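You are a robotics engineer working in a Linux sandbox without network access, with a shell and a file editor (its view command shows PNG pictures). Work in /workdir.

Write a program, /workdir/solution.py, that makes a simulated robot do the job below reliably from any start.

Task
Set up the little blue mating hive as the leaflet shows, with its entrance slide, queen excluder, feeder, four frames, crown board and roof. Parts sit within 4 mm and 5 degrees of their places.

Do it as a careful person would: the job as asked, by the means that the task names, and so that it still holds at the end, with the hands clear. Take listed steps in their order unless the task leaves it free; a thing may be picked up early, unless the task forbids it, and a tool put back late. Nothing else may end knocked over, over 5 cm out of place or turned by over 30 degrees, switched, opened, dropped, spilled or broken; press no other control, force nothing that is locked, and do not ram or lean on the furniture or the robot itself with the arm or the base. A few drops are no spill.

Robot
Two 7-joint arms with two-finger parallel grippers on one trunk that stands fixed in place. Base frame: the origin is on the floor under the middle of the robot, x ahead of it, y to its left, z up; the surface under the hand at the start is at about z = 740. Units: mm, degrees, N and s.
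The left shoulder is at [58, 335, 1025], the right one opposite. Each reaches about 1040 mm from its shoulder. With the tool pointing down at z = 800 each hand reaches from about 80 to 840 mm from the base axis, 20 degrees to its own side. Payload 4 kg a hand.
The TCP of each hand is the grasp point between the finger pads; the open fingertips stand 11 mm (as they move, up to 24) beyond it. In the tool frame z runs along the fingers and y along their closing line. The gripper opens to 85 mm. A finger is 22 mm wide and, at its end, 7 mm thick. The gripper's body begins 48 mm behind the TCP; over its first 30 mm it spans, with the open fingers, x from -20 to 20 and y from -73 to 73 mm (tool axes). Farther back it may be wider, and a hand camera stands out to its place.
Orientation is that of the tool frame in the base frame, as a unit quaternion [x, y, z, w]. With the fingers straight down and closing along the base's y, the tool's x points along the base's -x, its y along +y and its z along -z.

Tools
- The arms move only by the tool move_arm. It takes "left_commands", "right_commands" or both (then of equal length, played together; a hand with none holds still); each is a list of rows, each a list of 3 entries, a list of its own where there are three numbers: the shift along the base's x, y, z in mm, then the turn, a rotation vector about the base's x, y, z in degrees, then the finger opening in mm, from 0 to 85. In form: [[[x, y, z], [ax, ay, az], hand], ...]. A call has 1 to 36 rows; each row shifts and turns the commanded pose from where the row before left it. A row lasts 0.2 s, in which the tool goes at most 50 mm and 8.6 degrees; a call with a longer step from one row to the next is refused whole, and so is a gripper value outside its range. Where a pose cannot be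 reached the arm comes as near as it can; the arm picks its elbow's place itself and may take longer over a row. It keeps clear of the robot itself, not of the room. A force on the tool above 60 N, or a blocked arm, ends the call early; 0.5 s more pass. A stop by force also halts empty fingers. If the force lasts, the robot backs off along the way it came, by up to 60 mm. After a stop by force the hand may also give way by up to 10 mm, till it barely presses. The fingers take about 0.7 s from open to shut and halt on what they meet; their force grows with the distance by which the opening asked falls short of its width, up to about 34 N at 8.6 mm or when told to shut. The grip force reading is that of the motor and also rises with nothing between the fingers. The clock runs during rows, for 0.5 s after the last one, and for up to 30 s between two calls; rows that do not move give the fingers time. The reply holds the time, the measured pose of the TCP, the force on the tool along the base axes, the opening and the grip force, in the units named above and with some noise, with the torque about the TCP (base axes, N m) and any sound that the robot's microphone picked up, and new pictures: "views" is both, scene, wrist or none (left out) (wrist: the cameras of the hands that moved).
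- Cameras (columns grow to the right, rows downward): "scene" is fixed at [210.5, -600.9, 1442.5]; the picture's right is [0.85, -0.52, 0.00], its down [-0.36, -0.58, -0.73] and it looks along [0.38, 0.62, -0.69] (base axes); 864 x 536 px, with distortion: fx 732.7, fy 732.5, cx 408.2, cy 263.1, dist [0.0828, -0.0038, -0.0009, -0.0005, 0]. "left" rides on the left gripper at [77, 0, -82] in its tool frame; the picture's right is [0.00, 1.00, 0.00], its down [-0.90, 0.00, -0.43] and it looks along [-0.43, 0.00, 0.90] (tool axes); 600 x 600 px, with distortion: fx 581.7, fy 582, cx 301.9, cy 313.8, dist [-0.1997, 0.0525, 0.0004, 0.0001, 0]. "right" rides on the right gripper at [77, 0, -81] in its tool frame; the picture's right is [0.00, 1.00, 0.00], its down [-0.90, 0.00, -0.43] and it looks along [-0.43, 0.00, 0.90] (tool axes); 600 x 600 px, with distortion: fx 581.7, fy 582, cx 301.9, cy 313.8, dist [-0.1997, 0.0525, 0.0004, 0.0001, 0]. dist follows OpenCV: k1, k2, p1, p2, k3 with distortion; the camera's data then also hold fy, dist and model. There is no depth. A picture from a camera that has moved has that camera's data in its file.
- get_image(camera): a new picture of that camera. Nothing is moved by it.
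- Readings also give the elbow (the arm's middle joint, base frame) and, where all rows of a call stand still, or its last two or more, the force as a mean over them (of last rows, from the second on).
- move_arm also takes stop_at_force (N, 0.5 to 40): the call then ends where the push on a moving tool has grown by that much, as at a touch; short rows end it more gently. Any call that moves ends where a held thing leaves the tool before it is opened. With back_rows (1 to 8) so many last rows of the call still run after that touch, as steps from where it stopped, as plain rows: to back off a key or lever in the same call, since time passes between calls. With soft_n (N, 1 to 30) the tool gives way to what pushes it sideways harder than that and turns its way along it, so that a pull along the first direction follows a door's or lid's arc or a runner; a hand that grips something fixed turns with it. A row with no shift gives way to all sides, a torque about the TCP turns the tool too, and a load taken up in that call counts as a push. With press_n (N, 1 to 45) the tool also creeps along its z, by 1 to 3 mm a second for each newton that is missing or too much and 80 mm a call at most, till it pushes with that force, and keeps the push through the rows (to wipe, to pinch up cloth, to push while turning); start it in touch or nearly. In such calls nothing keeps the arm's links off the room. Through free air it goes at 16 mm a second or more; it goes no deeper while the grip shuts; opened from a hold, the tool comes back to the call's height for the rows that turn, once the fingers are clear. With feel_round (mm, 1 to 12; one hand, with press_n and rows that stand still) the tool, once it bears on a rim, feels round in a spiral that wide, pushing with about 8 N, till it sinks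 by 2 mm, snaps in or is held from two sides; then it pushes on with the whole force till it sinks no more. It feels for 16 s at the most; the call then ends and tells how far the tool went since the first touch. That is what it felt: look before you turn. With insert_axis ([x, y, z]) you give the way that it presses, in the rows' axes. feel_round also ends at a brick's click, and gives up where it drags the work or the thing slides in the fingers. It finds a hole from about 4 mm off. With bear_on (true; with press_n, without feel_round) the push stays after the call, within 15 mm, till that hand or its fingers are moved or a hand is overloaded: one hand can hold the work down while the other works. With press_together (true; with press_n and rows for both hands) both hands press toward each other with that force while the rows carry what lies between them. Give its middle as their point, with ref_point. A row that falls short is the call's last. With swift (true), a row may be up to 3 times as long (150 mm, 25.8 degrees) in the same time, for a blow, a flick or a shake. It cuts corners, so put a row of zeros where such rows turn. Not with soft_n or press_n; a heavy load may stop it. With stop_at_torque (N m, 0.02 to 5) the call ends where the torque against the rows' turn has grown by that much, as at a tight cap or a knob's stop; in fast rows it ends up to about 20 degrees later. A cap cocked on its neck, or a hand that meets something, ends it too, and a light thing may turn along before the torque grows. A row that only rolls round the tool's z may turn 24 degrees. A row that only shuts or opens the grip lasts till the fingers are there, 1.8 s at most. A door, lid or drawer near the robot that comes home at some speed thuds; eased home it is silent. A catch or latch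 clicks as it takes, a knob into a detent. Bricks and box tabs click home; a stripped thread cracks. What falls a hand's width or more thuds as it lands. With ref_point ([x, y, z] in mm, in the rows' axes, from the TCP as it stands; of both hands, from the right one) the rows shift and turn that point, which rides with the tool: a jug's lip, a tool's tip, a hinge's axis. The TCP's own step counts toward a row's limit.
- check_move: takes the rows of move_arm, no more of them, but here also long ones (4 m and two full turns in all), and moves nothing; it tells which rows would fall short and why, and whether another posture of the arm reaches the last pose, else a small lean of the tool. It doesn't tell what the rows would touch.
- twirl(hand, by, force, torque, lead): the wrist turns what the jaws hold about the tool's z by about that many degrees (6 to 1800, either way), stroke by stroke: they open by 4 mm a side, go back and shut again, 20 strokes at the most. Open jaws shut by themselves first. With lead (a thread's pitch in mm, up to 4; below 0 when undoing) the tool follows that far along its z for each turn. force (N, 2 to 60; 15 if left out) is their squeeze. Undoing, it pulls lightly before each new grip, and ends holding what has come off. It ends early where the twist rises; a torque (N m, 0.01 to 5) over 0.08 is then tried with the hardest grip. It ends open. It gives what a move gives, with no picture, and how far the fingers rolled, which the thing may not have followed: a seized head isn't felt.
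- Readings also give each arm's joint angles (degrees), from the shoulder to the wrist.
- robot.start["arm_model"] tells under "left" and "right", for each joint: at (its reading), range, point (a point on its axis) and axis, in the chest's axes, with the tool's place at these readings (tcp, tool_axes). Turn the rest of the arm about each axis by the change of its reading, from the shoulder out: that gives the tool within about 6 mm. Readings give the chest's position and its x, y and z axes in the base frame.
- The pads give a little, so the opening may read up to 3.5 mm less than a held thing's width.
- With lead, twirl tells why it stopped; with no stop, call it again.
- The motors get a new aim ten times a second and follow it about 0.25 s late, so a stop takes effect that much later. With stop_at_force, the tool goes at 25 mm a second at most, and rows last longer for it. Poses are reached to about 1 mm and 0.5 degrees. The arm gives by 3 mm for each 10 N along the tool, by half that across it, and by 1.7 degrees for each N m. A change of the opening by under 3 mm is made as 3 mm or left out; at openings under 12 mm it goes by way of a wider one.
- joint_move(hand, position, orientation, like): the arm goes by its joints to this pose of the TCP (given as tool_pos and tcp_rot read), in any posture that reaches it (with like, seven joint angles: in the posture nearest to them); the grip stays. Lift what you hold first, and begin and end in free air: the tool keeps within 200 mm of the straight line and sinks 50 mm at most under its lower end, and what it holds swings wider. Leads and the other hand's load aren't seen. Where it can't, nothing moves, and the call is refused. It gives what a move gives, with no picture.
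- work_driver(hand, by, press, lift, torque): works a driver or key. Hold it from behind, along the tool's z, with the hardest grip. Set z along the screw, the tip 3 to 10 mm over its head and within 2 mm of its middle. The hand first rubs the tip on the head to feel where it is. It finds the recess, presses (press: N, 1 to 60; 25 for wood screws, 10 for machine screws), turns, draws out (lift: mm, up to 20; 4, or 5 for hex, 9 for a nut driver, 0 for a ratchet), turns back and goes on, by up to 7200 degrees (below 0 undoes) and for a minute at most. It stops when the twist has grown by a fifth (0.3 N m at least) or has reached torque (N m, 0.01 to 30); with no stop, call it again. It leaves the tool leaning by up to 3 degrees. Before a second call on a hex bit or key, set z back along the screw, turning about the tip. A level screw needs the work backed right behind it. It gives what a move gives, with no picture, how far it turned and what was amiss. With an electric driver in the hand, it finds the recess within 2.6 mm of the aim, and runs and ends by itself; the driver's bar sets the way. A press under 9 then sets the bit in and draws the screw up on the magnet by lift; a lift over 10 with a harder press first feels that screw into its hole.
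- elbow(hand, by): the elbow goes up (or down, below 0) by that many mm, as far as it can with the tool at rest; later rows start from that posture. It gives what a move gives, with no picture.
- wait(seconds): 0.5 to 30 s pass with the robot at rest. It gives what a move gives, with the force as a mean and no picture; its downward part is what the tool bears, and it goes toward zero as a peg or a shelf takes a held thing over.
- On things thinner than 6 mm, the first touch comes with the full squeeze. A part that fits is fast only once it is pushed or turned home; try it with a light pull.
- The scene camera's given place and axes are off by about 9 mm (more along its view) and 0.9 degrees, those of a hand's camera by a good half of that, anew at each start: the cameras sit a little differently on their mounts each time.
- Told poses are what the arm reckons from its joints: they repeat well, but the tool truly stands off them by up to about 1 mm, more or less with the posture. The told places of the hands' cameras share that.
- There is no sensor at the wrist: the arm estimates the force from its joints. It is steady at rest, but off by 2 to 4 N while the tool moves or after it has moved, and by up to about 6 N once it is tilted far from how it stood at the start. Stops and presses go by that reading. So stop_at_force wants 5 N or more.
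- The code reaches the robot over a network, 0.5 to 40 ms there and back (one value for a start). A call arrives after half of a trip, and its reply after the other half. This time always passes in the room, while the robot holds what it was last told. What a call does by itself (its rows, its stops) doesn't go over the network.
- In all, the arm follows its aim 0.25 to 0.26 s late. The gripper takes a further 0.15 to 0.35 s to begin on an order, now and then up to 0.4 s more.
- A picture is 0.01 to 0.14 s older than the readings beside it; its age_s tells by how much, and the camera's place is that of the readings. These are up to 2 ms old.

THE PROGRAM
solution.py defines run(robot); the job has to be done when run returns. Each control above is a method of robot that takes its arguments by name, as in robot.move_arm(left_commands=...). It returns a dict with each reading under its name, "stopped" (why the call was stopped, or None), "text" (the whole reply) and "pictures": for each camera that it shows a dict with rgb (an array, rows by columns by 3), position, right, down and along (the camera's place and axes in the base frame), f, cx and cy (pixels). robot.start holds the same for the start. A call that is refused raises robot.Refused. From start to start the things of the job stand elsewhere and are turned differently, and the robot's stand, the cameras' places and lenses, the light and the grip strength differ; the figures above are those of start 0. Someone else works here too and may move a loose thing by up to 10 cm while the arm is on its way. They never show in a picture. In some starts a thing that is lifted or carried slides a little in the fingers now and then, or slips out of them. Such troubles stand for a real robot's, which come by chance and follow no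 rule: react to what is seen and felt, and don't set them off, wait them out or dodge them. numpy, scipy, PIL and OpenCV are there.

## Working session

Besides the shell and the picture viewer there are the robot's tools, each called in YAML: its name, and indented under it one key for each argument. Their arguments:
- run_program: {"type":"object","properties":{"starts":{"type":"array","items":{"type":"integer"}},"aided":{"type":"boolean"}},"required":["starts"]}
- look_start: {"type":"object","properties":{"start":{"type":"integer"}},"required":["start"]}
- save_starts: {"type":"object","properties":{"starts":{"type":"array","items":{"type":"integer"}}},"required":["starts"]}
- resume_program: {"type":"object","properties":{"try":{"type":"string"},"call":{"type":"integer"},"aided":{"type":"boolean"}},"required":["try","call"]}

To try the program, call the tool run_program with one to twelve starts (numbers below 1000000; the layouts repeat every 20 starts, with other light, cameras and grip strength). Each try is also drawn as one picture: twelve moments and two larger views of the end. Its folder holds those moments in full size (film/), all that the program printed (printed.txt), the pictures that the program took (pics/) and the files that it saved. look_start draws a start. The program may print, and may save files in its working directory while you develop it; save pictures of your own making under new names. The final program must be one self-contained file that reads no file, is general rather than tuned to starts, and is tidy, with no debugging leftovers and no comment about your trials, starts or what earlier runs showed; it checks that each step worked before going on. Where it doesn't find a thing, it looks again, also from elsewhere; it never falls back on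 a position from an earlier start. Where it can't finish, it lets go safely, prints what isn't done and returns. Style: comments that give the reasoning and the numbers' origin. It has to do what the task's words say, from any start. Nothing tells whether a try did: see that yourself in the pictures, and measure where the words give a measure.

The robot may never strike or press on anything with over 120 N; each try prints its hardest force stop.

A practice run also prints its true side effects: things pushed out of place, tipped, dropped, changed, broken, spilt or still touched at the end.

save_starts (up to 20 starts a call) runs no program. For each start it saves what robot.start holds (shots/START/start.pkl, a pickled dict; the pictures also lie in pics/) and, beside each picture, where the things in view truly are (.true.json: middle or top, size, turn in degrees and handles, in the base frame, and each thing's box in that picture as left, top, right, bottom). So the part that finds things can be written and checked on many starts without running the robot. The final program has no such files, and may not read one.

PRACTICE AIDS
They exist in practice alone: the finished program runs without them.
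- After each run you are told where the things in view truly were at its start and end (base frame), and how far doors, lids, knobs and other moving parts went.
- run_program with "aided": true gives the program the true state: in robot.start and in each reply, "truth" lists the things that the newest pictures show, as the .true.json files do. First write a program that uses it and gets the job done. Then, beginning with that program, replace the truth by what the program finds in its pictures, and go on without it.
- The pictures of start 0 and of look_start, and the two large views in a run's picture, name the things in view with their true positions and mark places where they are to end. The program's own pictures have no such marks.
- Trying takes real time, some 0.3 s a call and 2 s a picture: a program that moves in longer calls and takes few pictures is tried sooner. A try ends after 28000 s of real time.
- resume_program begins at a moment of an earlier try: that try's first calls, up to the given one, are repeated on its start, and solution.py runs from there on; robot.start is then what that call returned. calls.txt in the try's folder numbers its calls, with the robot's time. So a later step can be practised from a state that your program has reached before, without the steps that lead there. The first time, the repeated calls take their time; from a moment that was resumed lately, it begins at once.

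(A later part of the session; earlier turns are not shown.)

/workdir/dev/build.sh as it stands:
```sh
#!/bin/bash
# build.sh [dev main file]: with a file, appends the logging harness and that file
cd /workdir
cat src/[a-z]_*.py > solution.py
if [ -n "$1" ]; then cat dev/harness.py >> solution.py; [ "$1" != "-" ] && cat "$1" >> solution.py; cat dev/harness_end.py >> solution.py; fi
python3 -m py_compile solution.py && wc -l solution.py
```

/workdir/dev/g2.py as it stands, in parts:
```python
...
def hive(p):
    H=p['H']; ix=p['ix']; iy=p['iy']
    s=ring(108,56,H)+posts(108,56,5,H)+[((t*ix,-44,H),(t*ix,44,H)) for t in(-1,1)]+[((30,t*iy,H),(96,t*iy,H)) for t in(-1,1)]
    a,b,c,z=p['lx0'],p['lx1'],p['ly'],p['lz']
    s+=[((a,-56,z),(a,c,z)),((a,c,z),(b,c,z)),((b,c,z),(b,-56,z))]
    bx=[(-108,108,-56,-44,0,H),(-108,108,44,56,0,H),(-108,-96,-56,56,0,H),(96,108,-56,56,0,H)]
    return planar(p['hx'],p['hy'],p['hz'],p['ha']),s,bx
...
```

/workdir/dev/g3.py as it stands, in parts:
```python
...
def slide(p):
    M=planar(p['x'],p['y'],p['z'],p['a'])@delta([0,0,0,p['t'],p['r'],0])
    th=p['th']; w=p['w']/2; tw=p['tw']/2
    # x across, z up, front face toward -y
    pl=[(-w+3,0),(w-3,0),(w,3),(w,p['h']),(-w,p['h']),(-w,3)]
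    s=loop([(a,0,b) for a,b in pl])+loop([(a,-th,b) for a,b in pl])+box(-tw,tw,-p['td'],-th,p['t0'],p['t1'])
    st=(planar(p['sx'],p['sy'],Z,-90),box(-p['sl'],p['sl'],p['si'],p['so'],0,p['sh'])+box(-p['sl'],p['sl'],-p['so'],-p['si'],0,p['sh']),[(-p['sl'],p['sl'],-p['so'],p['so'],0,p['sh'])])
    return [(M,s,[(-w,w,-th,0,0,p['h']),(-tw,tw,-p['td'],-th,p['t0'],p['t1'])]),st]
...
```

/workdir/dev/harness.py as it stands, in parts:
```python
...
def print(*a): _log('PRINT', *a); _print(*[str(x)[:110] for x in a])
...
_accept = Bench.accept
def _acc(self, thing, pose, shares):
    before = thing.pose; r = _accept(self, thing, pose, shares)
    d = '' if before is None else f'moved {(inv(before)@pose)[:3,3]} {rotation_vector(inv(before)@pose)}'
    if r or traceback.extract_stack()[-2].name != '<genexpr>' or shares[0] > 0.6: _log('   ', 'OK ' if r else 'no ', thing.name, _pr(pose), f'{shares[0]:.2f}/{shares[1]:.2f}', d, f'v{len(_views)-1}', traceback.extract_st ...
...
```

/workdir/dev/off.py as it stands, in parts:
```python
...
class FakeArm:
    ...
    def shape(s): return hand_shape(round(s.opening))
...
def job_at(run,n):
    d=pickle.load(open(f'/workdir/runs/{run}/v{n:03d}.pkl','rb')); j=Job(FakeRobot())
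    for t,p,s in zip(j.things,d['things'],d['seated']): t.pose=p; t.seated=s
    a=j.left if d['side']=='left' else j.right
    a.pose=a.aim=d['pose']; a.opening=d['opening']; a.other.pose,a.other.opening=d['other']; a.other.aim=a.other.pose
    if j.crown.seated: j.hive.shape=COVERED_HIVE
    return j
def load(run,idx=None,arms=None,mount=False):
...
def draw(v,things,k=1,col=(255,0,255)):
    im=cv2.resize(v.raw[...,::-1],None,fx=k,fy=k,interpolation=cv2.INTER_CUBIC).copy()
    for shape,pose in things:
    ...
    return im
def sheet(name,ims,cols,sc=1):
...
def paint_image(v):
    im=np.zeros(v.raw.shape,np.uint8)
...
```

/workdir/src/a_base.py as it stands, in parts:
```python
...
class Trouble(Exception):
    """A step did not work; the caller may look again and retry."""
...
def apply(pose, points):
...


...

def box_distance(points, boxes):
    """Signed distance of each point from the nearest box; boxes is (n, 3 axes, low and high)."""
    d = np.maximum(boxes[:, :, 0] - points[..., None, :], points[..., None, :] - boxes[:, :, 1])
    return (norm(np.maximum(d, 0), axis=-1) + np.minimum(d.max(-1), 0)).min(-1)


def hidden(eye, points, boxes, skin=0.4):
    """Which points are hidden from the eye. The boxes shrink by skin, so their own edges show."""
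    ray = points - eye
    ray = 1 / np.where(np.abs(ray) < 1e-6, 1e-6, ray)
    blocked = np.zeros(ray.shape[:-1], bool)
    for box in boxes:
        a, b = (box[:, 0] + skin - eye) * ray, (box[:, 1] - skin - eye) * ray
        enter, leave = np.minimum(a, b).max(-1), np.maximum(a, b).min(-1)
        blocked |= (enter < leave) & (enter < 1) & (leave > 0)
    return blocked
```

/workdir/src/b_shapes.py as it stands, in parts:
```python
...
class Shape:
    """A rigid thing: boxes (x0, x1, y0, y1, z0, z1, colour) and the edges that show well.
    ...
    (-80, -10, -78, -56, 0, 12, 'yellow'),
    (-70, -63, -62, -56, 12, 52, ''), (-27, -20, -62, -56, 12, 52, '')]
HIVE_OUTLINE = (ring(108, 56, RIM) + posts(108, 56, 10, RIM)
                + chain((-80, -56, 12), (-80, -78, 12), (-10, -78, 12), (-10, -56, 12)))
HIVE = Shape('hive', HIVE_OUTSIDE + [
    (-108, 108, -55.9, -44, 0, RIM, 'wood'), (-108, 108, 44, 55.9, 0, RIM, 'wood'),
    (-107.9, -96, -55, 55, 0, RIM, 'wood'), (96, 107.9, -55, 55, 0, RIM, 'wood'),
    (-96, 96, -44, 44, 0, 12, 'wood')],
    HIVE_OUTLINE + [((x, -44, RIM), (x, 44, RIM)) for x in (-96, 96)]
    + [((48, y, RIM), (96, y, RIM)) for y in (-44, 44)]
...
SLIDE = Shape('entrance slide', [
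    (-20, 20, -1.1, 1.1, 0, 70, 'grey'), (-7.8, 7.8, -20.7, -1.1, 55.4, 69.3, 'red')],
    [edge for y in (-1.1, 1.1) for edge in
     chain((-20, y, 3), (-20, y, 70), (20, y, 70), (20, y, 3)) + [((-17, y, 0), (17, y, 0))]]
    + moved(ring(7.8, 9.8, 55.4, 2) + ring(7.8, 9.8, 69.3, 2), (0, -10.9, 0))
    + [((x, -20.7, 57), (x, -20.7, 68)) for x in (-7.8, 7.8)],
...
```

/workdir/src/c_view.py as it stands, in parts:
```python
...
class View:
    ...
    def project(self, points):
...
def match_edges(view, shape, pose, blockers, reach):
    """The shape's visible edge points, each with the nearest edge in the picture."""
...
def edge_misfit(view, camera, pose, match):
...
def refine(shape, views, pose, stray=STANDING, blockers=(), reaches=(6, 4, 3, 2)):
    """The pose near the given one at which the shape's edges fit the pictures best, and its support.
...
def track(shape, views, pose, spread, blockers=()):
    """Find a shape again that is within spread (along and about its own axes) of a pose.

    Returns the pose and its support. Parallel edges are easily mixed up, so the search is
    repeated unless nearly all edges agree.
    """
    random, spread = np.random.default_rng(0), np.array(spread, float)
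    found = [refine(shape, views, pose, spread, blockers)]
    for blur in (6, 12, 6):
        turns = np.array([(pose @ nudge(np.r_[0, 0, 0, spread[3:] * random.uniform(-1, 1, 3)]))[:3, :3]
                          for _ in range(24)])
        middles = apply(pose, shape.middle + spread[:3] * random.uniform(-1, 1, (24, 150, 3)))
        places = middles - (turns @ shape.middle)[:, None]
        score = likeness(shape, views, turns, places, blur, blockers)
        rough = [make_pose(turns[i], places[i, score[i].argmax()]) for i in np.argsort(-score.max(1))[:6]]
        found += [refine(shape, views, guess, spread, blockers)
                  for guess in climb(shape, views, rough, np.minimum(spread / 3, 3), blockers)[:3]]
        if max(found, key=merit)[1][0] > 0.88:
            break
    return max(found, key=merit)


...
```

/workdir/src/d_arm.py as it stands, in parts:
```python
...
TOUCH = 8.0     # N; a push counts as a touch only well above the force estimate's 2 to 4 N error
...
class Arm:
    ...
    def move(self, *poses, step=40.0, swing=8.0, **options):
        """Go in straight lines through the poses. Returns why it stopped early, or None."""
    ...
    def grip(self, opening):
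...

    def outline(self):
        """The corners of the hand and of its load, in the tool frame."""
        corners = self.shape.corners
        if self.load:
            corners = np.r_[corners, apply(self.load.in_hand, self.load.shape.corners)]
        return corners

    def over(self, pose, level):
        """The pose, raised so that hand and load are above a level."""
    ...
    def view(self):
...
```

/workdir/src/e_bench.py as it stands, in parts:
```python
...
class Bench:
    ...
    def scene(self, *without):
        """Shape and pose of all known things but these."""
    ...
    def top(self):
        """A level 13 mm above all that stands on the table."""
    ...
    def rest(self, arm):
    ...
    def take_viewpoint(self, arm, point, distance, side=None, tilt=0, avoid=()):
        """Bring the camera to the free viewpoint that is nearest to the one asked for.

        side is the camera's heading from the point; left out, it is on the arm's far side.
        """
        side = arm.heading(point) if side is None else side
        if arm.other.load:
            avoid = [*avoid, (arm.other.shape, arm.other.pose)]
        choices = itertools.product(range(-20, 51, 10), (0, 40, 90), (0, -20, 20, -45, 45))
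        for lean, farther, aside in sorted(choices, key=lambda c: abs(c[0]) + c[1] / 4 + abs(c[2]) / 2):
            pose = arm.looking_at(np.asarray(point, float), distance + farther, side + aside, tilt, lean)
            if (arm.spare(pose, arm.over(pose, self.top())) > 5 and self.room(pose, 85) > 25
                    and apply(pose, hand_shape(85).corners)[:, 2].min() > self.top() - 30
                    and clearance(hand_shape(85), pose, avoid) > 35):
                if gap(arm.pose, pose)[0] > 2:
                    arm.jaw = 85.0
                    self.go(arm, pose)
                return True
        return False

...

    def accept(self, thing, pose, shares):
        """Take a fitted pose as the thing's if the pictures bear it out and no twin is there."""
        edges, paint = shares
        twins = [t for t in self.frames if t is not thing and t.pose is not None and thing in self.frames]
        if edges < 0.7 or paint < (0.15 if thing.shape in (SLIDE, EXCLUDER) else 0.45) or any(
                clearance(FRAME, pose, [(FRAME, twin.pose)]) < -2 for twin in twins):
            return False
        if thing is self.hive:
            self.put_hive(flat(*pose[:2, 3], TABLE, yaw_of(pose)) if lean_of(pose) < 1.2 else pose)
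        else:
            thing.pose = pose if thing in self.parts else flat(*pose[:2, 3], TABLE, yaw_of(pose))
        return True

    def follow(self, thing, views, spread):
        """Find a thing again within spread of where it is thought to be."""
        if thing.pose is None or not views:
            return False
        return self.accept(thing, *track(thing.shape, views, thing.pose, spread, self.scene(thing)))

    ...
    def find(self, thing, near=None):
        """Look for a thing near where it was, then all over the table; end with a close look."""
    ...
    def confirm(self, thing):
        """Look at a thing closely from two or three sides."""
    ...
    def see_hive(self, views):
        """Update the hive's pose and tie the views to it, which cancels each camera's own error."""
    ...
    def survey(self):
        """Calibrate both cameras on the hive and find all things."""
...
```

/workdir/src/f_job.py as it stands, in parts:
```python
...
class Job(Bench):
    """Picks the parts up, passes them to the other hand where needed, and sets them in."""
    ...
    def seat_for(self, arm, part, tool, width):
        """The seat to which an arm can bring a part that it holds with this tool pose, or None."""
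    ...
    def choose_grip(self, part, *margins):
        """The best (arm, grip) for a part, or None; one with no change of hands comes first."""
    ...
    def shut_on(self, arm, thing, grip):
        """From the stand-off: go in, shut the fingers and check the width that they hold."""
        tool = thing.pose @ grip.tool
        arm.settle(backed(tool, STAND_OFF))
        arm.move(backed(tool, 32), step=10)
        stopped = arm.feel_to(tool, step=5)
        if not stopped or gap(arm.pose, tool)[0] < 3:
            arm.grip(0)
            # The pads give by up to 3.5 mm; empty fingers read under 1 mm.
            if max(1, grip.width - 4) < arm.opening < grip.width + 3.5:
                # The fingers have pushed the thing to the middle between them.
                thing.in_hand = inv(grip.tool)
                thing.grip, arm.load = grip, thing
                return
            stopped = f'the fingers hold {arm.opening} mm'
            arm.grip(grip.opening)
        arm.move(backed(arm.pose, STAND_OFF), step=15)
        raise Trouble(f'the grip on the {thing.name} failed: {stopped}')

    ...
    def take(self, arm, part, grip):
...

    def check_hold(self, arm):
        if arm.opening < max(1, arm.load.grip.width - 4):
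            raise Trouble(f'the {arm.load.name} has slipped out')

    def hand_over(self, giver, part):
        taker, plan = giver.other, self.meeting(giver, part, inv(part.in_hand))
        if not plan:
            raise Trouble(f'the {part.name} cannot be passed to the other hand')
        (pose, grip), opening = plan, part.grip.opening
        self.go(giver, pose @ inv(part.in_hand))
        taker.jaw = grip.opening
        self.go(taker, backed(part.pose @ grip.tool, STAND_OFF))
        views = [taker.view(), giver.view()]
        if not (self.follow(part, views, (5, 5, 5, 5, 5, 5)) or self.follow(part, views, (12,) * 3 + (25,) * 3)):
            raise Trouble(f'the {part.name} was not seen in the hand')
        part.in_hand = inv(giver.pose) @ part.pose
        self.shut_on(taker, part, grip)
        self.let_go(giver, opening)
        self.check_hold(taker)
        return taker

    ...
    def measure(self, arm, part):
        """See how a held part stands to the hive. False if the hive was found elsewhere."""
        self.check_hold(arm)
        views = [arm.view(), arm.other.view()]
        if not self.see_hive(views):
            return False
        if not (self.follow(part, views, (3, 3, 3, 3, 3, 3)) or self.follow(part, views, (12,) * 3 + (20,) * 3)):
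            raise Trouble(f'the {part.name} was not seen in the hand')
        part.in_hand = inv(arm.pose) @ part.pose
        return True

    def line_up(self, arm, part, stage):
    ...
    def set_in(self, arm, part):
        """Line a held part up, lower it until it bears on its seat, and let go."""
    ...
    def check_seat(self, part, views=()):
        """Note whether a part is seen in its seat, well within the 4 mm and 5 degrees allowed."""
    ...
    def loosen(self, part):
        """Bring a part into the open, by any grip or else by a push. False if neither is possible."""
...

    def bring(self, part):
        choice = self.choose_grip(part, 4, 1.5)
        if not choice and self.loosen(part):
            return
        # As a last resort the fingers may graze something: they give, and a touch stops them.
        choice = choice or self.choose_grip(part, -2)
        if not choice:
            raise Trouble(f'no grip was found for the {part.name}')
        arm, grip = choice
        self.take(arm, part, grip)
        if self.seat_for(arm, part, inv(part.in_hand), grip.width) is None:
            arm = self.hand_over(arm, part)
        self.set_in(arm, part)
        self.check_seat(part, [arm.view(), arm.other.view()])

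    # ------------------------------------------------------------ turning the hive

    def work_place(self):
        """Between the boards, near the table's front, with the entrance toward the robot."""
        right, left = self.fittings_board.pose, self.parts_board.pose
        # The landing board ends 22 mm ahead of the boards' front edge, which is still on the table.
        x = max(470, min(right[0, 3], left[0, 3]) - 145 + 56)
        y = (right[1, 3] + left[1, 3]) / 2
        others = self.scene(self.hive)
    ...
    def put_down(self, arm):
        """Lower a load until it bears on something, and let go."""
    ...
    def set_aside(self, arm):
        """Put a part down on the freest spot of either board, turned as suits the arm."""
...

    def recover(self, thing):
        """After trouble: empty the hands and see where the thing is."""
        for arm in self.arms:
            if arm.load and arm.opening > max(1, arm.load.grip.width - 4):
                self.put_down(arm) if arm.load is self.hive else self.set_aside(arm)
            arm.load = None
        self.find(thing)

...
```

run_program:
  starts: [3]

```text
start 3: the program ran to its end; ended at 728 s after 233 calls; force stops 0; side effects: none; picture: runs/013_start3/film.png
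truly, at the start (base frame, mm): mating hive middle [526.0, 26.0, 801.0], turned 162.0 degrees; entrance slide middle [446.0, -264.0, 752.0], turned 32.0 degrees; queen excluder middle [546.0, -380.0, 796.0], turned -94.0 degrees; fondant feeder middle [396.0, -172.0, 796.0], turned 73.0 degrees; foundation frame middle [561.0, -169.0, 792.0], turned -94.0 degrees; foundation frame middle [557.0, -219.0, 792.0], turned -94.0 degrees; foundation frame middle [554.0, -269.0, 792.0], turned -94.0 degrees; foundation frame middle [551.0, -319.0, 792.0], turned -94.0 degrees; crown board middle [412.0, 330.0, 759.0], turned -83.0 degrees; hive roof middle [568.0, 348.0, 781.0], turned -83.0 degrees; mating hive parts board middle [496.0, 340.0, 744.0], turned -83.0 degrees; mating hive fittings board middle [489.0, -269.0, 758.0], turned -94.0 degrees; mating hive leaflet middle [835.0, -33.0, 873.0], turned -81.0 degrees
truly, at the end (base frame, mm): mating hive middle [460.0, 15.0, 801.0], turned -90.0 degrees; entrance slide middle [402.0, 59.0, 787.0], turned -90.0 degrees; queen excluder middle [354.0, -292.0, 749.0], turned -56.0 degrees; fondant feeder middle [396.0, -172.0, 796.0], turned 73.0 degrees; foundation frame middle [561.0, -169.0, 792.0], turned -94.0 degrees; foundation frame middle [557.0, -219.0, 792.0], turned -94.0 degrees; foundation frame middle [554.0, -269.0, 792.0], turned -94.0 degrees; foundation frame middle [551.0, -319.0, 792.0], turned -94.0 degrees; crown board middle [412.0, 330.0, 759.0], turned -83.0 degrees; hive roof middle [568.0, 348.0, 781.0], turned -83.0 degrees; mating hive parts board middle [496.0, 340.0, 744.0], turned -83.0 degrees; mating hive fittings board middle [489.0, -269.0, 758.0], turned -94.0 degrees
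Trying again: the queen excluder was not seen in the hand
Trying again: no grip was found for the queen excluder
Trying again: no grip was found for the queen excluder
Trying again: no grip was found for the queen excluder
Trying again: no grip was found for the queen excluder
Trying again: no grip was found for the queen excluder
Trying again: no grip was found for the queen excluder
Trying again: no grip was found for the queen excluder
Stopped: the queen excluder could not be put in its place. Not in place: queen excluder, feeder, frame, frame, frame, frame, crown board, roof
```

```bash
cd /workdir; tail -n +18 runs/013_start3/log.txt | cut -c1-220 | head -36; grep -A1 "feel_to\|settle" runs/013_start3/moves.txt | grep -v '^--' | sed -n '28,75p' | cut -c1-170
```

```text
[39 147s]     OK  crown board (412.4 328.9 747.6 y97.4 l0.2) 0.98/1.00  v15 spot
[39 147s]     OK  parts board (497.1 339.7 738.5 y-82.6 l0.2) 0.85/0.97  v15 spot
[39 147s] carrying right grip[15] w12 at [  0.   50.  105.7] z[0.0, 0.0, -1.0] to (470.0 15.5 740.0 y-90.0 l0.0) at 760.0 n23 0.4cpu
[41 175s]     OK  hive (522.0 16.6 739.8 y161.6 l0.1) 0.87/0.98 moved [ 2.  -0.4 -0.2] [ 0.  -0.  -0.8] v16 last_look
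[49 189s] shut_on hive opening 12.0 F[-2.9  2.3 -1.3] 0.0cpu
[62 221s]     OK  hive (471.3 15.0 739.7 y-89.0 l0.1) 0.95/0.77 moved [ 1.   1.8 -0.3] [ 0.  -0.1  0.7] v19 confirm
[62 221s] meeting (622.4 37.0 831.6 y-166.6 l7.9) grip[20] w16 at [  0.  -30.5  75.6] z[0.0, 0.82, -0.57] 1.3cpu
[62 221s] choose_grip entrance slide right grip[336] w40 at [ 0.  12.3 48.5] z[0.0, -0.94, -0.34] lean 0 3.4cpu
[65 236s]     OK  entrance slide (425.6 -231.7 748.9 y32.0 l70.3) 0.92/0.95 moved [ 0.2  0.4 -0.9] [ 0.4  0.2 -1.4] v20 last_look
[72 246s] shut_on entrance slide opening 39.9 F[-1.2  0.9 -1.6] 0.0cpu
[73 247s] meeting (622.4 37.0 831.6 y-166.6 l7.9) grip[20] w16 at [  0.  -30.5  75.6] z[0.0, 0.82, -0.57] 1.1cpu
[78 266s] swing_to left True 0.0cpu
[81 267s]     OK  entrance slide (622.3 36.4 832.2 y-164.7 l7.2) 0.88/0.92 moved [1.2 0.1 0.7] [-0.4 -0.9  1.6] v22 hand_over
[87 277s] shut_on entrance slide opening 16.4 F[-0.6  0.4  0.7] 0.0cpu
[87 277s] let_go entrance slide over seat 80.2 F [-1.1 -1.6 -2.8]
[92 293s] swing_to right True 0.0cpu
[97 308s]     OK  hive (470.4 14.0 739.7 y-89.6 l0.1) 0.86/0.52 moved [ 0.9 -0.8 -0.3] [ 0.1 -0.1 -0.6] v24 see_hive
[97 308s]     OK  entrance slide (399.2 57.0 865.2 y-89.3 l0.2) 0.86/0.79 moved [ 1.5 -0.   0.2] [ 0.2  0.3 -0.4] v24 measure
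[105 333s]     OK  hive (467.8 12.3 740.7 y-89.7 l0.7) 0.96/0.52 moved [ 1.6 -2.7  0.7] [-0.4 -0.6 -0.1] v26 see_hive
[105 333s]     OK  entrance slide (407.0 58.8 802.2 y-89.4 l0.2) 0.86/0.69 moved [ 0.4 -1.6 -0.3] [ 0.2 -0.3  0.3] v26 measure
[114 360s] let_go entrance slide over seat 0.7 F [-2.2  2.4  5.5]
[119 364s]     OK  hive (469.3 13.7 739.7 y-89.6 l0.2) 0.92/0.60 moved [-1.3  1.5 -0.3] [-0.1 -0.1  0.1] v28 see_hive
[119 364s]     OK  entrance slide (412.9 57.9 752.7 y-90.0 l2.3) 0.88/0.97 moved [-1.   3.1 -0. ] [ 2.2  0.5 -0.6] v28 check_seat
[119 364s] check_seat entrance slide SEATED=True [(array([0.6, 2. , 0.7]), array([ 2.3,  0.3, -0.4]))] 12.5cpu
[119 364s] choose_grip queen excluder right grip[7] w3 at [  0.    0.  104.6] z[0.0, 0.0, -1.0] lean 1 0.1cpu
[121 382s]     OK  queen excluder (546.0 -377.0 747.9 y-94.0 l1.4) 0.95/0.68 moved [-1.1  0.2  0. ] [ 0.1 -0.1 -0.1] v29 last_look
[126 390s] shut_on queen excluder opening 2.7 F[-2.  -1.  -1.5] 0.0cpu
[132 409s]     OK  hive (469.7 14.7 739.6 y-89.2 l0.4) 0.90/0.85 moved [-1.1  0.4 -0.4] [-0.2 -0.4  0.4] v31 see_hive
[132 409s]     no  queen excluder (469.7 -29.2 864.9 y-88.8 l0.4) 0.96/0.15 moved [ 1.4 -0.4 -0.3] [-0.1 -0.1  0.6] v31 measure
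[132 409s]     no  queen excluder (469.6 -29.2 864.9 y-88.8 l0.4) 0.96/0.15 moved [ 1.4 -0.4 -0.3] [-0.1 -0.1  0.6] v31 measure
[132 409s] PRINT Trying again: the queen excluder was not seen in the hand
[136 427s] STOP right stopped in row 5 (right hand): the force on the tool changed by as much as was asked; the commanded pose now lies on the row's line, as far along as t [-2.2  0.3 -0.7] ['put_down', 'feel_to', '_move
[136 427s] let_go queen excluder over seat -3.9 F [-2.2  0.3 -0.7]
[145 442s]     no  queen excluder (349.6 -266.7 734.3 y-91.8 l13.4) 0.41/0.53 moved [  4.  -37.3 -14. ] [-10.1  -8.4  -3.5] v34 find
[145 442s]     no  queen excluder (418.4 -51.0 748.0 y-4.3 l0.1) 0.88/0.02 moved [-210.5   34.9    0.9] [ 0.3  0.1 84.7] v34 spot
[145 442s]     OK  queen excluder (353.4 -340.8 749.5 y24.3 l90.1) 0.98/0.90 moved [ 78.2 -34.7   0.9] [ -0.1 -89.9   0. ] v34 spot
86 t275.3 left [605.2  66.  906.7] J[0, 42, -4, 104, -86, 49, -33] dJ4 F[-0.8  0.1  0.4] open 31.9 jaw 32 ['shut_on', 'feel_to', '_move']  
87 t276.6 left [605.4  66.2 906.9] J[0, 42, -4, 104, -86, 49, -33] dJ4 F[-0.6  0.4  0.7] open 16.4 jaw 0 ['shut_on', 'grip', '_move']  
98 t326.9 left [370.5  60.7 941.9] J[52, 28, -34, 135, 87, 70, 25] dJ34 F[-2.4  2.3 -2.7] open 16.0 jaw 0 ['line_up', 'settle', '_move']  
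      err [0.7 0.5 0.3] 0.4deg
99 t327.6 left [370.4  60.5 941.9] J[51, 27, -35, 135, 87, 69, 26] dJ35 F[-2.4  2.6 -2.5] open 16.0 jaw 0 ['line_up', 'settle', '_move']  
      err [0.6 0.3 0.3] 0.3deg
100 t328.3 left [369.3  59.8 941.9] J[52, 28, -34, 135, 88, 70, 25] dJ34 F[-2.2  2.4 -3.1] open 16.0 jaw 0 ['line_up', 'settle', '_move']  
      err [-0.5 -0.4  0.3] 0.3deg
101 t329.0 left [369.   59.7 937.5] J[52, 28, -34, 135, 88, 70, 24] dJ34 F[-1.6  2.3 -2.4] open 16.0 jaw 0 ['set_in', 'feel_to', '_move']  
      err [-0.8 -0.1 -0.4] 0.1deg
102 t331.3 left [375.6  60.4 894.5] J[54, 37, -32, 137, 95, 72, 14] dJ32 F[-3.   1.2 -1.9] open 16.0 jaw 0 ['set_in', 'feel_to', '_move']  
      err [ 0.2  0.2 -0.9] 0.2deg
103 t332.6 left [378.7  60.7 878.2] J[54, 40, -31, 137, 97, 72, 11] dJ31 F[-0.8  0.1 -1. ] open 16.0 jaw 0 ['set_in', 'feel_to', '_move']  
      err [0.9 0.4 0.6] 0.2deg
106 t352.5 left [377.1  58.5 878.4] J[54, 40, -31, 137, 97, 72, 11] dJ31 F[-1.1  0.2 -2.1] open 16.0 jaw 0 ['line_up', 'settle', '_move']  
107 t353.2 left [377.2  58.7 878.3] J[54, 40, -31, 137, 97, 72, 12] dJ31 F[-1.2  0.6 -2.2] open 16.0 jaw 0 ['line_up', 'settle', '_move']  
108 t353.9 left [376.7  59.9 877.7] J[54, 40, -31, 137, 98, 72, 11] dJ31 F[-1.4  0.9 -2.9] open 16.0 jaw 0 ['line_up', 'settle', '_move']  
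      err [-0.4  1.  -0.3] 0.2deg
109 t354.6 left [381.2  59.1 877.7] J[53, 40, -30, 137, 98, 72, 12] dJ30 F[-0.4  1.2 -2.3] open 16.0 jaw 0 ['set_in', 'settle', '_move']  
110 t355.3 left [381.1  58.1 877.9] J[53, 40, -30, 136, 98, 72, 12] dJ30 F[-0.1  1.7 -2.5] open 16.0 jaw 0 ['set_in', 'settle', '_move']  
      err [-0.  -0.8 -0.1] 0.2deg
111 t356.0 left [381.3  59.2 878.7] J[53, 40, -30, 137, 98, 72, 12] dJ30 F[-0.7  1.6 -2.2] open 16.0 jaw 0 ['set_in', 'settle', '_move']  
      err [0.2 0.3 0.7] 0.3deg
112 t356.9 left [381.4  59.  874.9] J[53, 40, -30, 137, 99, 72, 11] dJ30 F[-1.1 -0.3 -1.8] open 16.0 jaw 0 ['set_in', 'feel_to', '_move']  
113 t359.0 left [381.3  59.3 842.9] J[55, 47, -28, 137, 103, 74, 5] dJ28 F[-0.6  0.7 -0.6] open 16.0 jaw 0 ['set_in', 'feel_to', '_move']  
      err [ 0.1  0.3 -1.1] 0.2deg
114 t360.5 left [381.2  58.7 828.6] J[56, 50, -28, 137, 104, 76, 2] dJ28 F[-2.2  2.4  5.5] open 16.0 jaw 0 ['set_in', 'feel_to', '_move']  
      err [ 0.1 -0.2  2.6] 0.4deg
123 t386.0 right [ 545.7 -380.4  880.5] J[-13, 34, -9, 92, 4, 54, -1] dJ9 F[-1.5 -0.9 -0.6] open 26.0 jaw 26 ['shut_on', 'feel_to', '_move']  
124 t387.1 right [ 545.1 -380.2  870.6] J[-12, 35, -9, 93, 4, 53, -1] dJ9 F[-1.1 -0.2 -0.3] open 26.0 jaw 26 ['shut_on', 'feel_to', '_move']  
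125 t388.4 right [ 546.9 -379.3  852.5] J[-12, 37, -8, 94, 5, 50, -2] dJ8 F[-1.9 -0.9 -1.7] open 26.0 jaw 26 ['shut_on', 'feel_to', '_move']  
      err [1.1 0.2 0. ] 0.1deg
135 t425.2 right [ 387.7 -261.6  861.2] J[4, 21, -10, 122, 6, 38, -17] dJ10 F[-2.4  0.9  0.8] open 2.7 jaw 0 ['put_down', 'feel_to', '_move']  
      err [0.4 0.4 1.2] 0.2deg
136 t426.7 right [ 387.3 -261.6  852.7] J[4, 22, -9, 123, 6, 36, -17] dJ9 F[-2.2  0.3 -0.7] open 2.7 jaw 0 ['put_down', 'feel_to', '_move'] stopped in row 5 (right hand):
      err [0.  0.4 8.9] 0.2deg
```

```bash
cd /workdir/dev; cat > t20.py <<'E'
from off import *
import cProfile,pstats
vs,A=load('013_start3',idx=[25,26,27,28,30,31],mount=True)
j=job_at('013_start3',31)
ims=[draw(vs[n],[(t.shape,t.pose) for t in job_at('013_start3',n).things[:1]+job_at('013_start3',n).parts[:2]]) for n in (25,26,28,30,31)]+[paint_image(vs[31])]
sheet('a',ims,3)
pr_=cProfile.Profile(); pr_.enable(); j.see_hive(vs[30:32]); j.follow(j.excluder,vs[30:32],(3,)*6); pr_.disable()
pstats.Stats(pr_).sort_stats('cumtime').print_stats(16)
E
python3 t20.py | cut -c1-130 | tail -20
```

```text
   ncalls  tottime  percall  cumtime  percall filename:lineno(function)
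        2    0.000    0.000    6.281    3.141 solution_src:1039(follow)
        2    0.001    0.000    6.281    3.140 solution_src:688(track)
       16    0.154    0.010    5.856    0.366 solution_src:593(likeness)
        2    0.003    0.002    5.133    2.566 solution_src:637(climb)
     2245    0.902    0.000    4.365    0.002 solution_src:113(hidden)
        1    0.000    0.000    3.728    3.728 solution_src:1083(see_hive)
      140    0.040    0.000    3.668    0.026 solution_src:455(blocked)
    17482    3.541    0.000    3.541    0.000 {method 'reduce' of 'numpy.ufunc' objects}
     7150    0.004    0.000    1.736    0.000 {method 'max' of 'numpy.ndarray' objects}
     7146    0.004    0.000    1.734    0.000 {method 'min' of 'numpy.ndarray' objects}
       32    0.319    0.010    1.086    0.034 solution_src:468(evidence)
     8090    0.588    0.000    0.588    0.000 {built-in method numpy.array}
       10    0.001    0.000    0.481    0.048 solution_src:549(refine)
       90    0.006    0.000    0.332    0.004 solution_src:515(match_edges)
```

View /workdir/tmp/a.png

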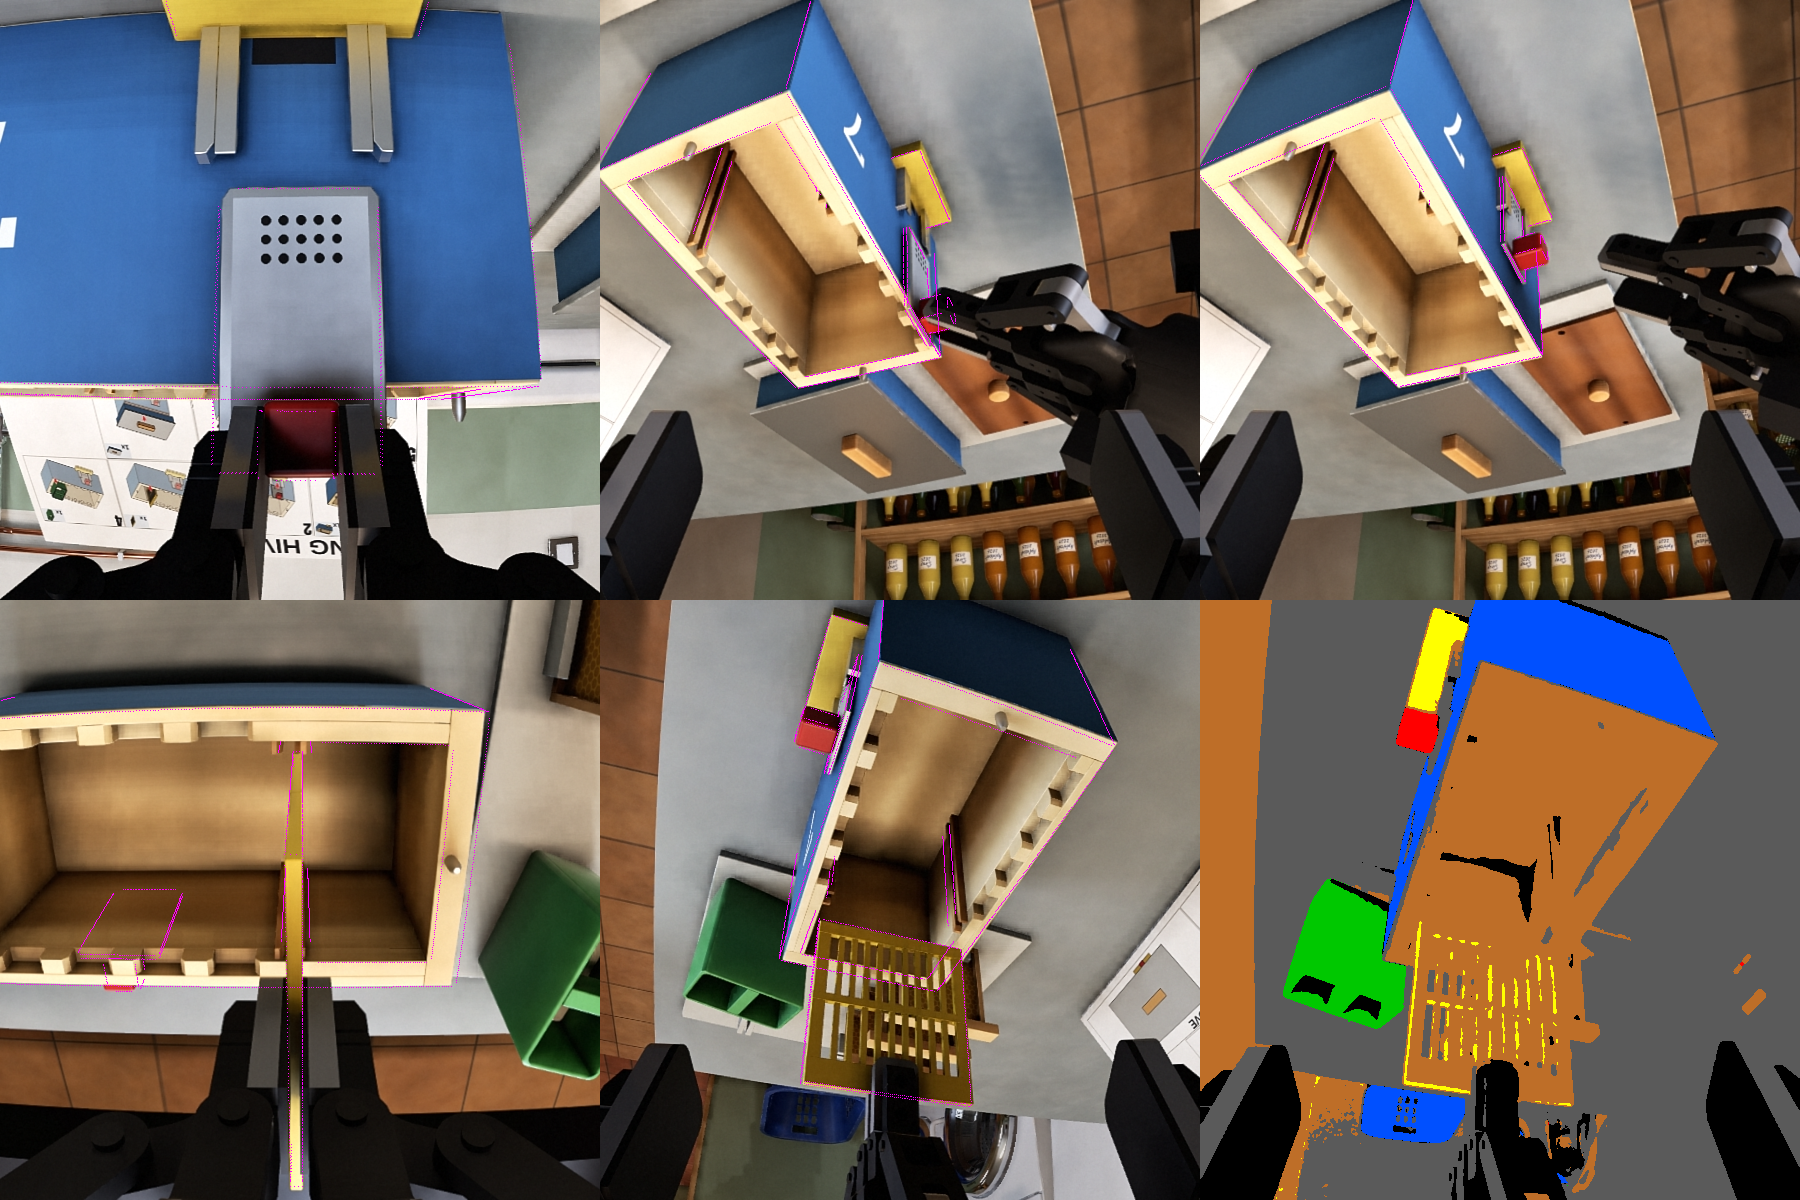

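```bash
cd /workdir && python3 - <<'E'
s=open('src/a_base.py').read()
a=s.index("def box_distance")
s=s[:a]+'''def box_distance(points, boxes):
    """Signed distance of each point from the nearest box; boxes is (n, 3 axes, low and high)."""
    x, y, z = (np.maximum(boxes[:, i, :1] - points[:, i], points[:, i] - boxes[:, i, 1:]) for i in range(3))
    outside = np.sqrt(np.maximum(x, 0) ** 2 + np.maximum(y, 0) ** 2 + np.maximum(z, 0) ** 2)
    return (outside + np.minimum(np.maximum(np.maximum(x, y), z), 0)).min(0)


def hidden(eye, points, boxes, skin=0.4):
    """Which points are hidden from the eye. The boxes shrink by skin, so their own edges show."""
    ray = np.moveaxis(points - eye, -1, 0)
    ray = np.ascontiguousarray(1 / np.where(np.abs(ray) < 1e-6, 1e-6, ray))
    blocked = np.zeros(ray.shape[1:], bool)
    for box in boxes:
        enter, leave = 0, 1
        for (low, high), start, slope in zip(box, np.moveaxis(eye, -1, 0), ray):
            a, b = (low + skin - start) * slope, (high - skin - start) * slope
            enter, leave = np.maximum(enter, np.minimum(a, b)), np.minimum(leave, np.maximum(a, b))
        blocked |= enter < leave
    return blocked
'''
open('src/a_base.py','w').write(s)
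s=open('src/c_view.py').read()
s=s.replace('''    for blur in (6, 12, 6):
        turns''','''    for blur, enough in ((6, 0.91), (12, 0.85), (6, 0.8)):
        if max(found, key=merit)[1][0] > enough:
            break
        turns''').replace('''        if max(found, key=merit)[1][0] > 0.88:
            break
''','')
open('src/c_view.py','w').write(s)
E
cd dev; cat > t21.py <<'E'
from off import *
from scipy.optimize import least_squares
vs,A=load('013_start3',idx=[23,24,25,26],mount=True)
t=time.time(); j=job_at('013_start3',26); j.see_hive(vs[25:27]); print(time.time()-t)
def rails(d):
    a,b,c,e,y,z=d
    return [((x,y,14),(x,y,z-4)) for x in (a,b,c,e)]+[((a+.5,y,z),(b-3,y,z)),((c+3,y,z),(e-.5,y,z))]+[((x,y+.5,z),(x,-56.5,z)) for x in (a,e)]
d=np.array([-70,-63,-27,-20,-62,52.]); use=vs[23:27]
B=[tuple(b.ravel())+('wood',) for b in HIVE.boxes[[0,1,2,3,4,7,8,9,10,11]]]
def mk(d): return Shape('r',B+[(d[0],d[1],d[4],-56,12,d[5],''),(d[2],d[3],d[4],-56,12,d[5],'')],rails(d),(0,0,0),'wood',spacing=50)
P=[refine(HIVE,[v],j.hive.pose,(3,3,3,.3,.3,.5),j.scene(j.hive)[:0])[0] for v in use]
for it in range(3):
    S=mk(d); M=[match_edges(v,S,p,[(SLIDE,job_at('013_start3',v.number).slide.pose)],(7,4,3)[it]) for v,p in zip(use,P)]
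    idx=[[np.argmin(norm(S.edge_points-a,axis=1)) for a in m[0]] for m in M]
    J=np.array([(mk(d+1e-4*e).edge_points-S.edge_points)/1e-4 for e in np.eye(6)])
    f=lambda x: np.concatenate([edge_misfit(v,v.camera,p,((S.edge_points+np.tensordot(x,J,1))[i],*m[1:])) for v,p,m,i in zip(use,P,M,idx)]+[x*.3])
    d=d+least_squares(f,np.zeros(6),loss='cauchy').x; print(d.round(2).tolist())
S=mk(d); ims=[]
for v,p in zip(use,P):
    c=v.project(apply(p,(-45,-60,35))).astype(int).clip(110,490)*3; ims.append(draw(v,[(S,p),(HIVE,p)],3,(0,0,255))[c[1]-330:c[1]+270,c[0]-330:c[0]+330])
sheet('a',ims,2,.9)
E
python3 t21.py
```

```text
1.9851925373077393
[-70.9, -60.06, -29.49, -19.38, -62.33, 52.65]
[-70.89, -60.05, -30.3, -19.39, -62.37, 52.71]
[-70.88, -60.05, -30.3, -19.39, -62.37, 52.76]
```

View /workdir/tmp/a.png

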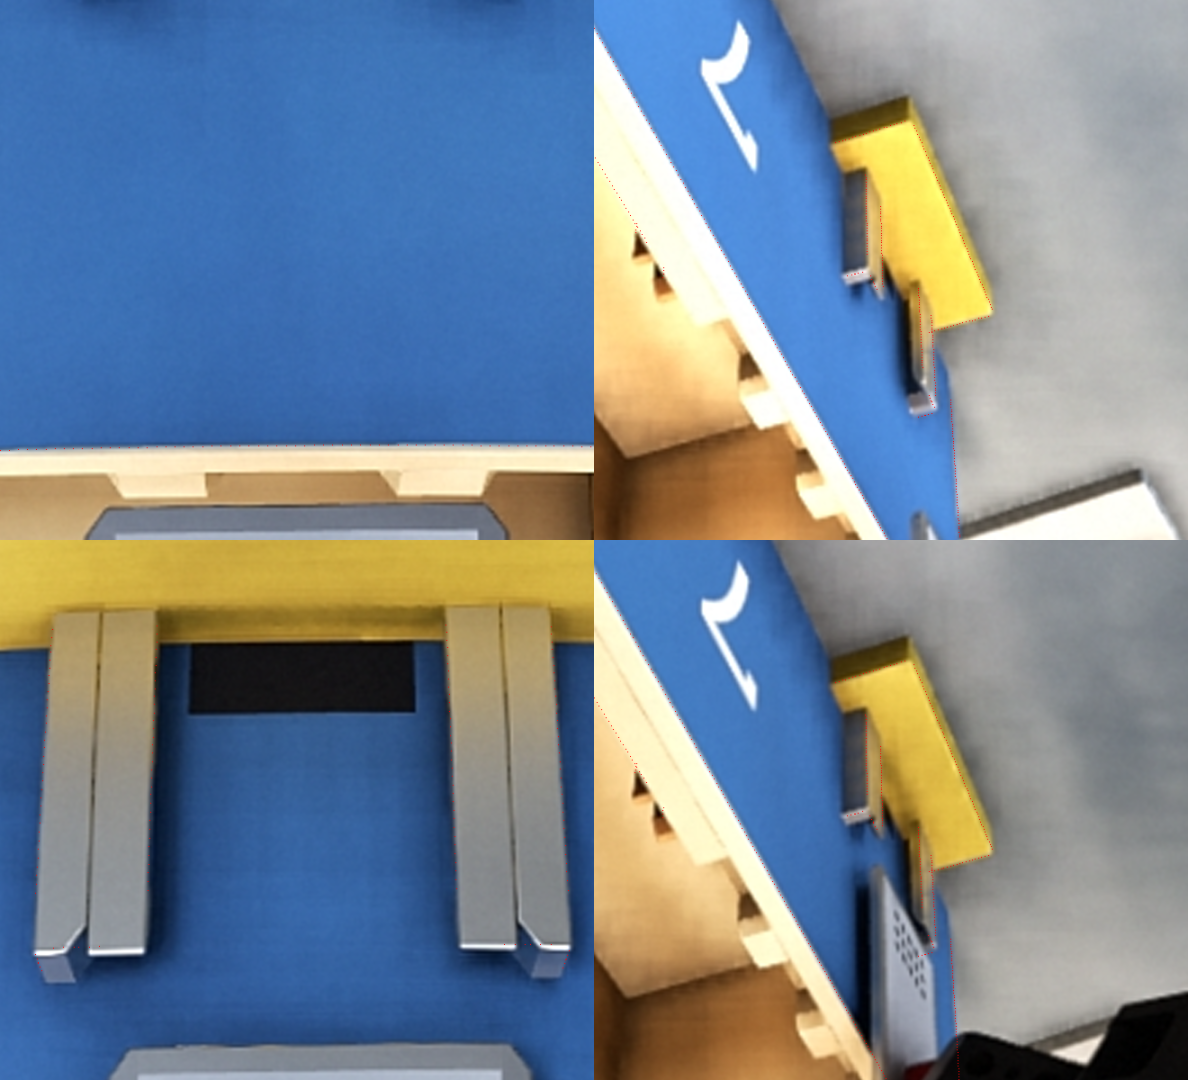

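```bash
cd /workdir && python3 - <<'E'
s=open('src/b_shapes.py').read()
s=s.replace('''    (-70, -63, -62, -56, 12, 52, ''), (-27, -20, -62, -56, 12, 52, '')]
''','''    (-70.9, -60, -62.3, -56, 12, 52.7, ''), (-30.3, -19.4, -62.3, -56, 12, 52.7, '')]
''')
s=s.replace('''(-10, -78, 12), (-10, -56, 12)))
''','''(-10, -78, 12), (-10, -56, 12))
                + [((x, -62.3, 18), (x, -62.3, 50)) for x in (-70.9, -60, -30.3, -19.4)]
                + [((x, -62.3, 52.7), (x + 6, -62.3, 52.7)) for x in (-66, -30.3)])
''')
open('src/b_shapes.py','w').write(s)
s=open('src/e_bench.py').read()
s=s.replace('''    def accept(self, thing, pose, shares):
        """Take a fitted pose as the thing's if the pictures bear it out and no twin is there."""
        edges, paint = shares
''','''    def accept(self, thing, pose, shares, expected=False):
        """Take a fitted pose as the thing's if the pictures bear it out and no twin is there.

        Where the thing was expected, good edges are enough: shade and glare can spoil its paint.
        """
        edges, paint = shares
        paint = 1 if expected and edges > 0.8 else paint
''')
s=s.replace("spread, self.scene(thing)))","spread, self.scene(thing)), True)")
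open('src/e_bench.py','w').write(s)
s=open('dev/harness.py').read()
s=s.replace("def _acc(self, thing, pose, shares):\n    before = thing.pose; r = _accept(self, thing, pose, shares)","def _acc(self, thing, pose, shares, *a):\n    before = thing.pose; r = _accept(self, thing, pose, shares, *a)")
open('dev/harness.py','w').write(s)

s=open('src/f_job.py').read()
s=s.replace('''    def check_hold(self, arm):
        if arm.opening < max(1, arm.load.grip.width - 4):
            raise Trouble(f'the {arm.load.name} has slipped out')
''','''    def check_hold(self, arm):
        if not arm.holds(arm.load.grip.width):
            raise Trouble(f'the {arm.load.name} has slipped out')

    def see_in_hand(self, arm, part, views):
        """Find how a held part sits in the fingers."""
        # Between flat pads it can slide along them and turn about their closing line, no more.
        closing = np.abs(part.in_hand[1, :3])
        spreads = (np.r_[2 + size * (1 - closing), 2 + 1.5 * size * closing] for size in (2, 10, 30))
        if not any(self.follow(part, views, spread) for spread in spreads):
            raise Trouble(f'the {part.name} was not seen in the hand')
        part.in_hand = inv(arm.pose) @ part.pose
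''')
s=s.replace('''        views = [taker.view(), giver.view()]
        if not (self.follow(part, views, (5, 5, 5, 5, 5, 5)) or self.follow(part, views, (12,) * 3 + (25,) * 3)):
            raise Trouble(f'the {part.name} was not seen in the hand')
        part.in_hand = inv(giver.pose) @ part.pose
''','''        self.see_in_hand(giver, part, [taker.view(), giver.view()])
''')
s=s.replace('''        if not (self.follow(part, views, (3, 3, 3, 3, 3, 3)) or self.follow(part, views, (12,) * 3 + (20,) * 3)):
            raise Trouble(f'the {part.name} was not seen in the hand')
        part.in_hand = inv(arm.pose) @ part.pose
        return True
''','''        self.see_in_hand(arm, part, views)
        return True
''')
s=s.replace('''            # The pads give by up to 3.5 mm; empty fingers read under 1 mm.
            if max(1, grip.width - 4) < arm.opening < grip.width + 3.5:
''','''            if arm.holds(grip.width) and arm.opening < grip.width + 3.5:
''')
a=s.index("    def bring(self, part):"); b=s.index("    # ------------------------------------------------------------ turning the hive")
s=s[:a]+'''    def fetch(self, part):
        """Pick a part up and return the arm; None if it only had to be brought into the open."""
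        choice = self.choose_grip(part, 4, 1.5)
        if not choice and self.loosen(part):
            return None
        # As a last resort the fingers may graze something: they give, and a touch stops them.
        choice = choice or self.choose_grip(part, -2)
        if not choice:
            raise Trouble(f'no grip was found for the {part.name}')
        self.take(choice[0], part, choice[1])
        return choice[0]

    def fit(self, part):
        """One go at setting a part in, from the table or from the hand that still holds it."""
        arm = None if part.seated else self.holder(part) or self.fetch(part)
        if arm:
            if self.seat_for(arm, part, inv(part.in_hand), part.grip.width) is None:
                arm = self.hand_over(arm, part)
            self.set_in(arm, part)
            self.check_seat(part, [arm.view(), arm.other.view()])
        return part.seated

'''+s[b:]
a=s.index("    def recover(self, thing):")
s=s[:a]+'''    def holder(self, thing):
        """The arm that still holds a thing, or None."""
        for arm in self.arms:
            if arm.load and not arm.holds(arm.load.grip.width):
                arm.load = None
        return next((arm for arm in self.arms if arm.load is thing), None)

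    def recover(self, thing, keep):
        """After trouble: keep a part in the hand if told to, else see where the thing lies."""
        arm = self.holder(thing)
        if thing is self.hive:
            if arm:
                self.put_down(arm)
            self.find(thing)
        elif arm and keep:
            arm.move(arm.over(arm.pose, self.top()), step=8, stop_at_force=2 * TOUCH)
            if not self.confirm(self.hive):
                self.find(self.hive)
        else:
            if arm:
                self.set_aside(arm)
            self.check_seat(thing)

    def attempt(self, thing, step):
        """Repeat a step until it returns True. Every third trouble makes it start afresh."""
        troubles, troubled = 0, False
        for _ in range(10):
            try:
                if troubled:
                    self.recover(thing, keep=troubles % 3 > 0)
                troubled = False
                if step():
                    return
            except Trouble as trouble:
                print(f'Trying again: {trouble}')
                troubles, troubled = troubles + 1, True
        raise Trouble(f'the {thing.name} could not be put in its place')

    def withdraw(self):
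        """Put down what is still held, and take both hands out of the way."""
        for arm in self.arms:
            try:
                if arm.load and self.holder(arm.load):
                    self.put_down(arm) if arm.load is self.hive else self.set_aside(arm)
                self.rest(arm)
            except Trouble as trouble:
                print(f'While withdrawing: {trouble}')
                if arm.load:
                    self.put_down(arm)


def run(robot):
    job = Job(robot)
    try:
        job.survey()
        job.attempt(job.hive, job.turn_hive)
        for part in job.parts:
            job.attempt(part, lambda: job.fit(part))
        print('The hive is set up.')
    except Trouble as trouble:
        print(f'Stopped: {trouble}. Not in place:', ', '.join(p.name for p in job.parts if not p.seated))
    job.withdraw()
'''
open('src/f_job.py','w').write(s)
s=open('src/d_arm.py').read()
s=s.replace('''    def outline(self):''','''    def holds(self, width):
        """The pads give by up to 3.5 mm; empty fingers read under 1 mm."""
        return self.opening > max(1, width - 4)

    def outline(self):''')
open('src/d_arm.py','w').write(s)
s=open('src/e_bench.py').read()
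s=s.replace('''            avoid = [*avoid, (arm.other.shape, arm.other.pose)]
''','''            avoid = [*avoid, (arm.other.shape, arm.other.pose), (arm.other.load.shape, arm.other.load.pose)]
''')
open('src/e_bench.py','w').write(s)
E
dev/build.sh -
```

```text
1717 solution.py
```

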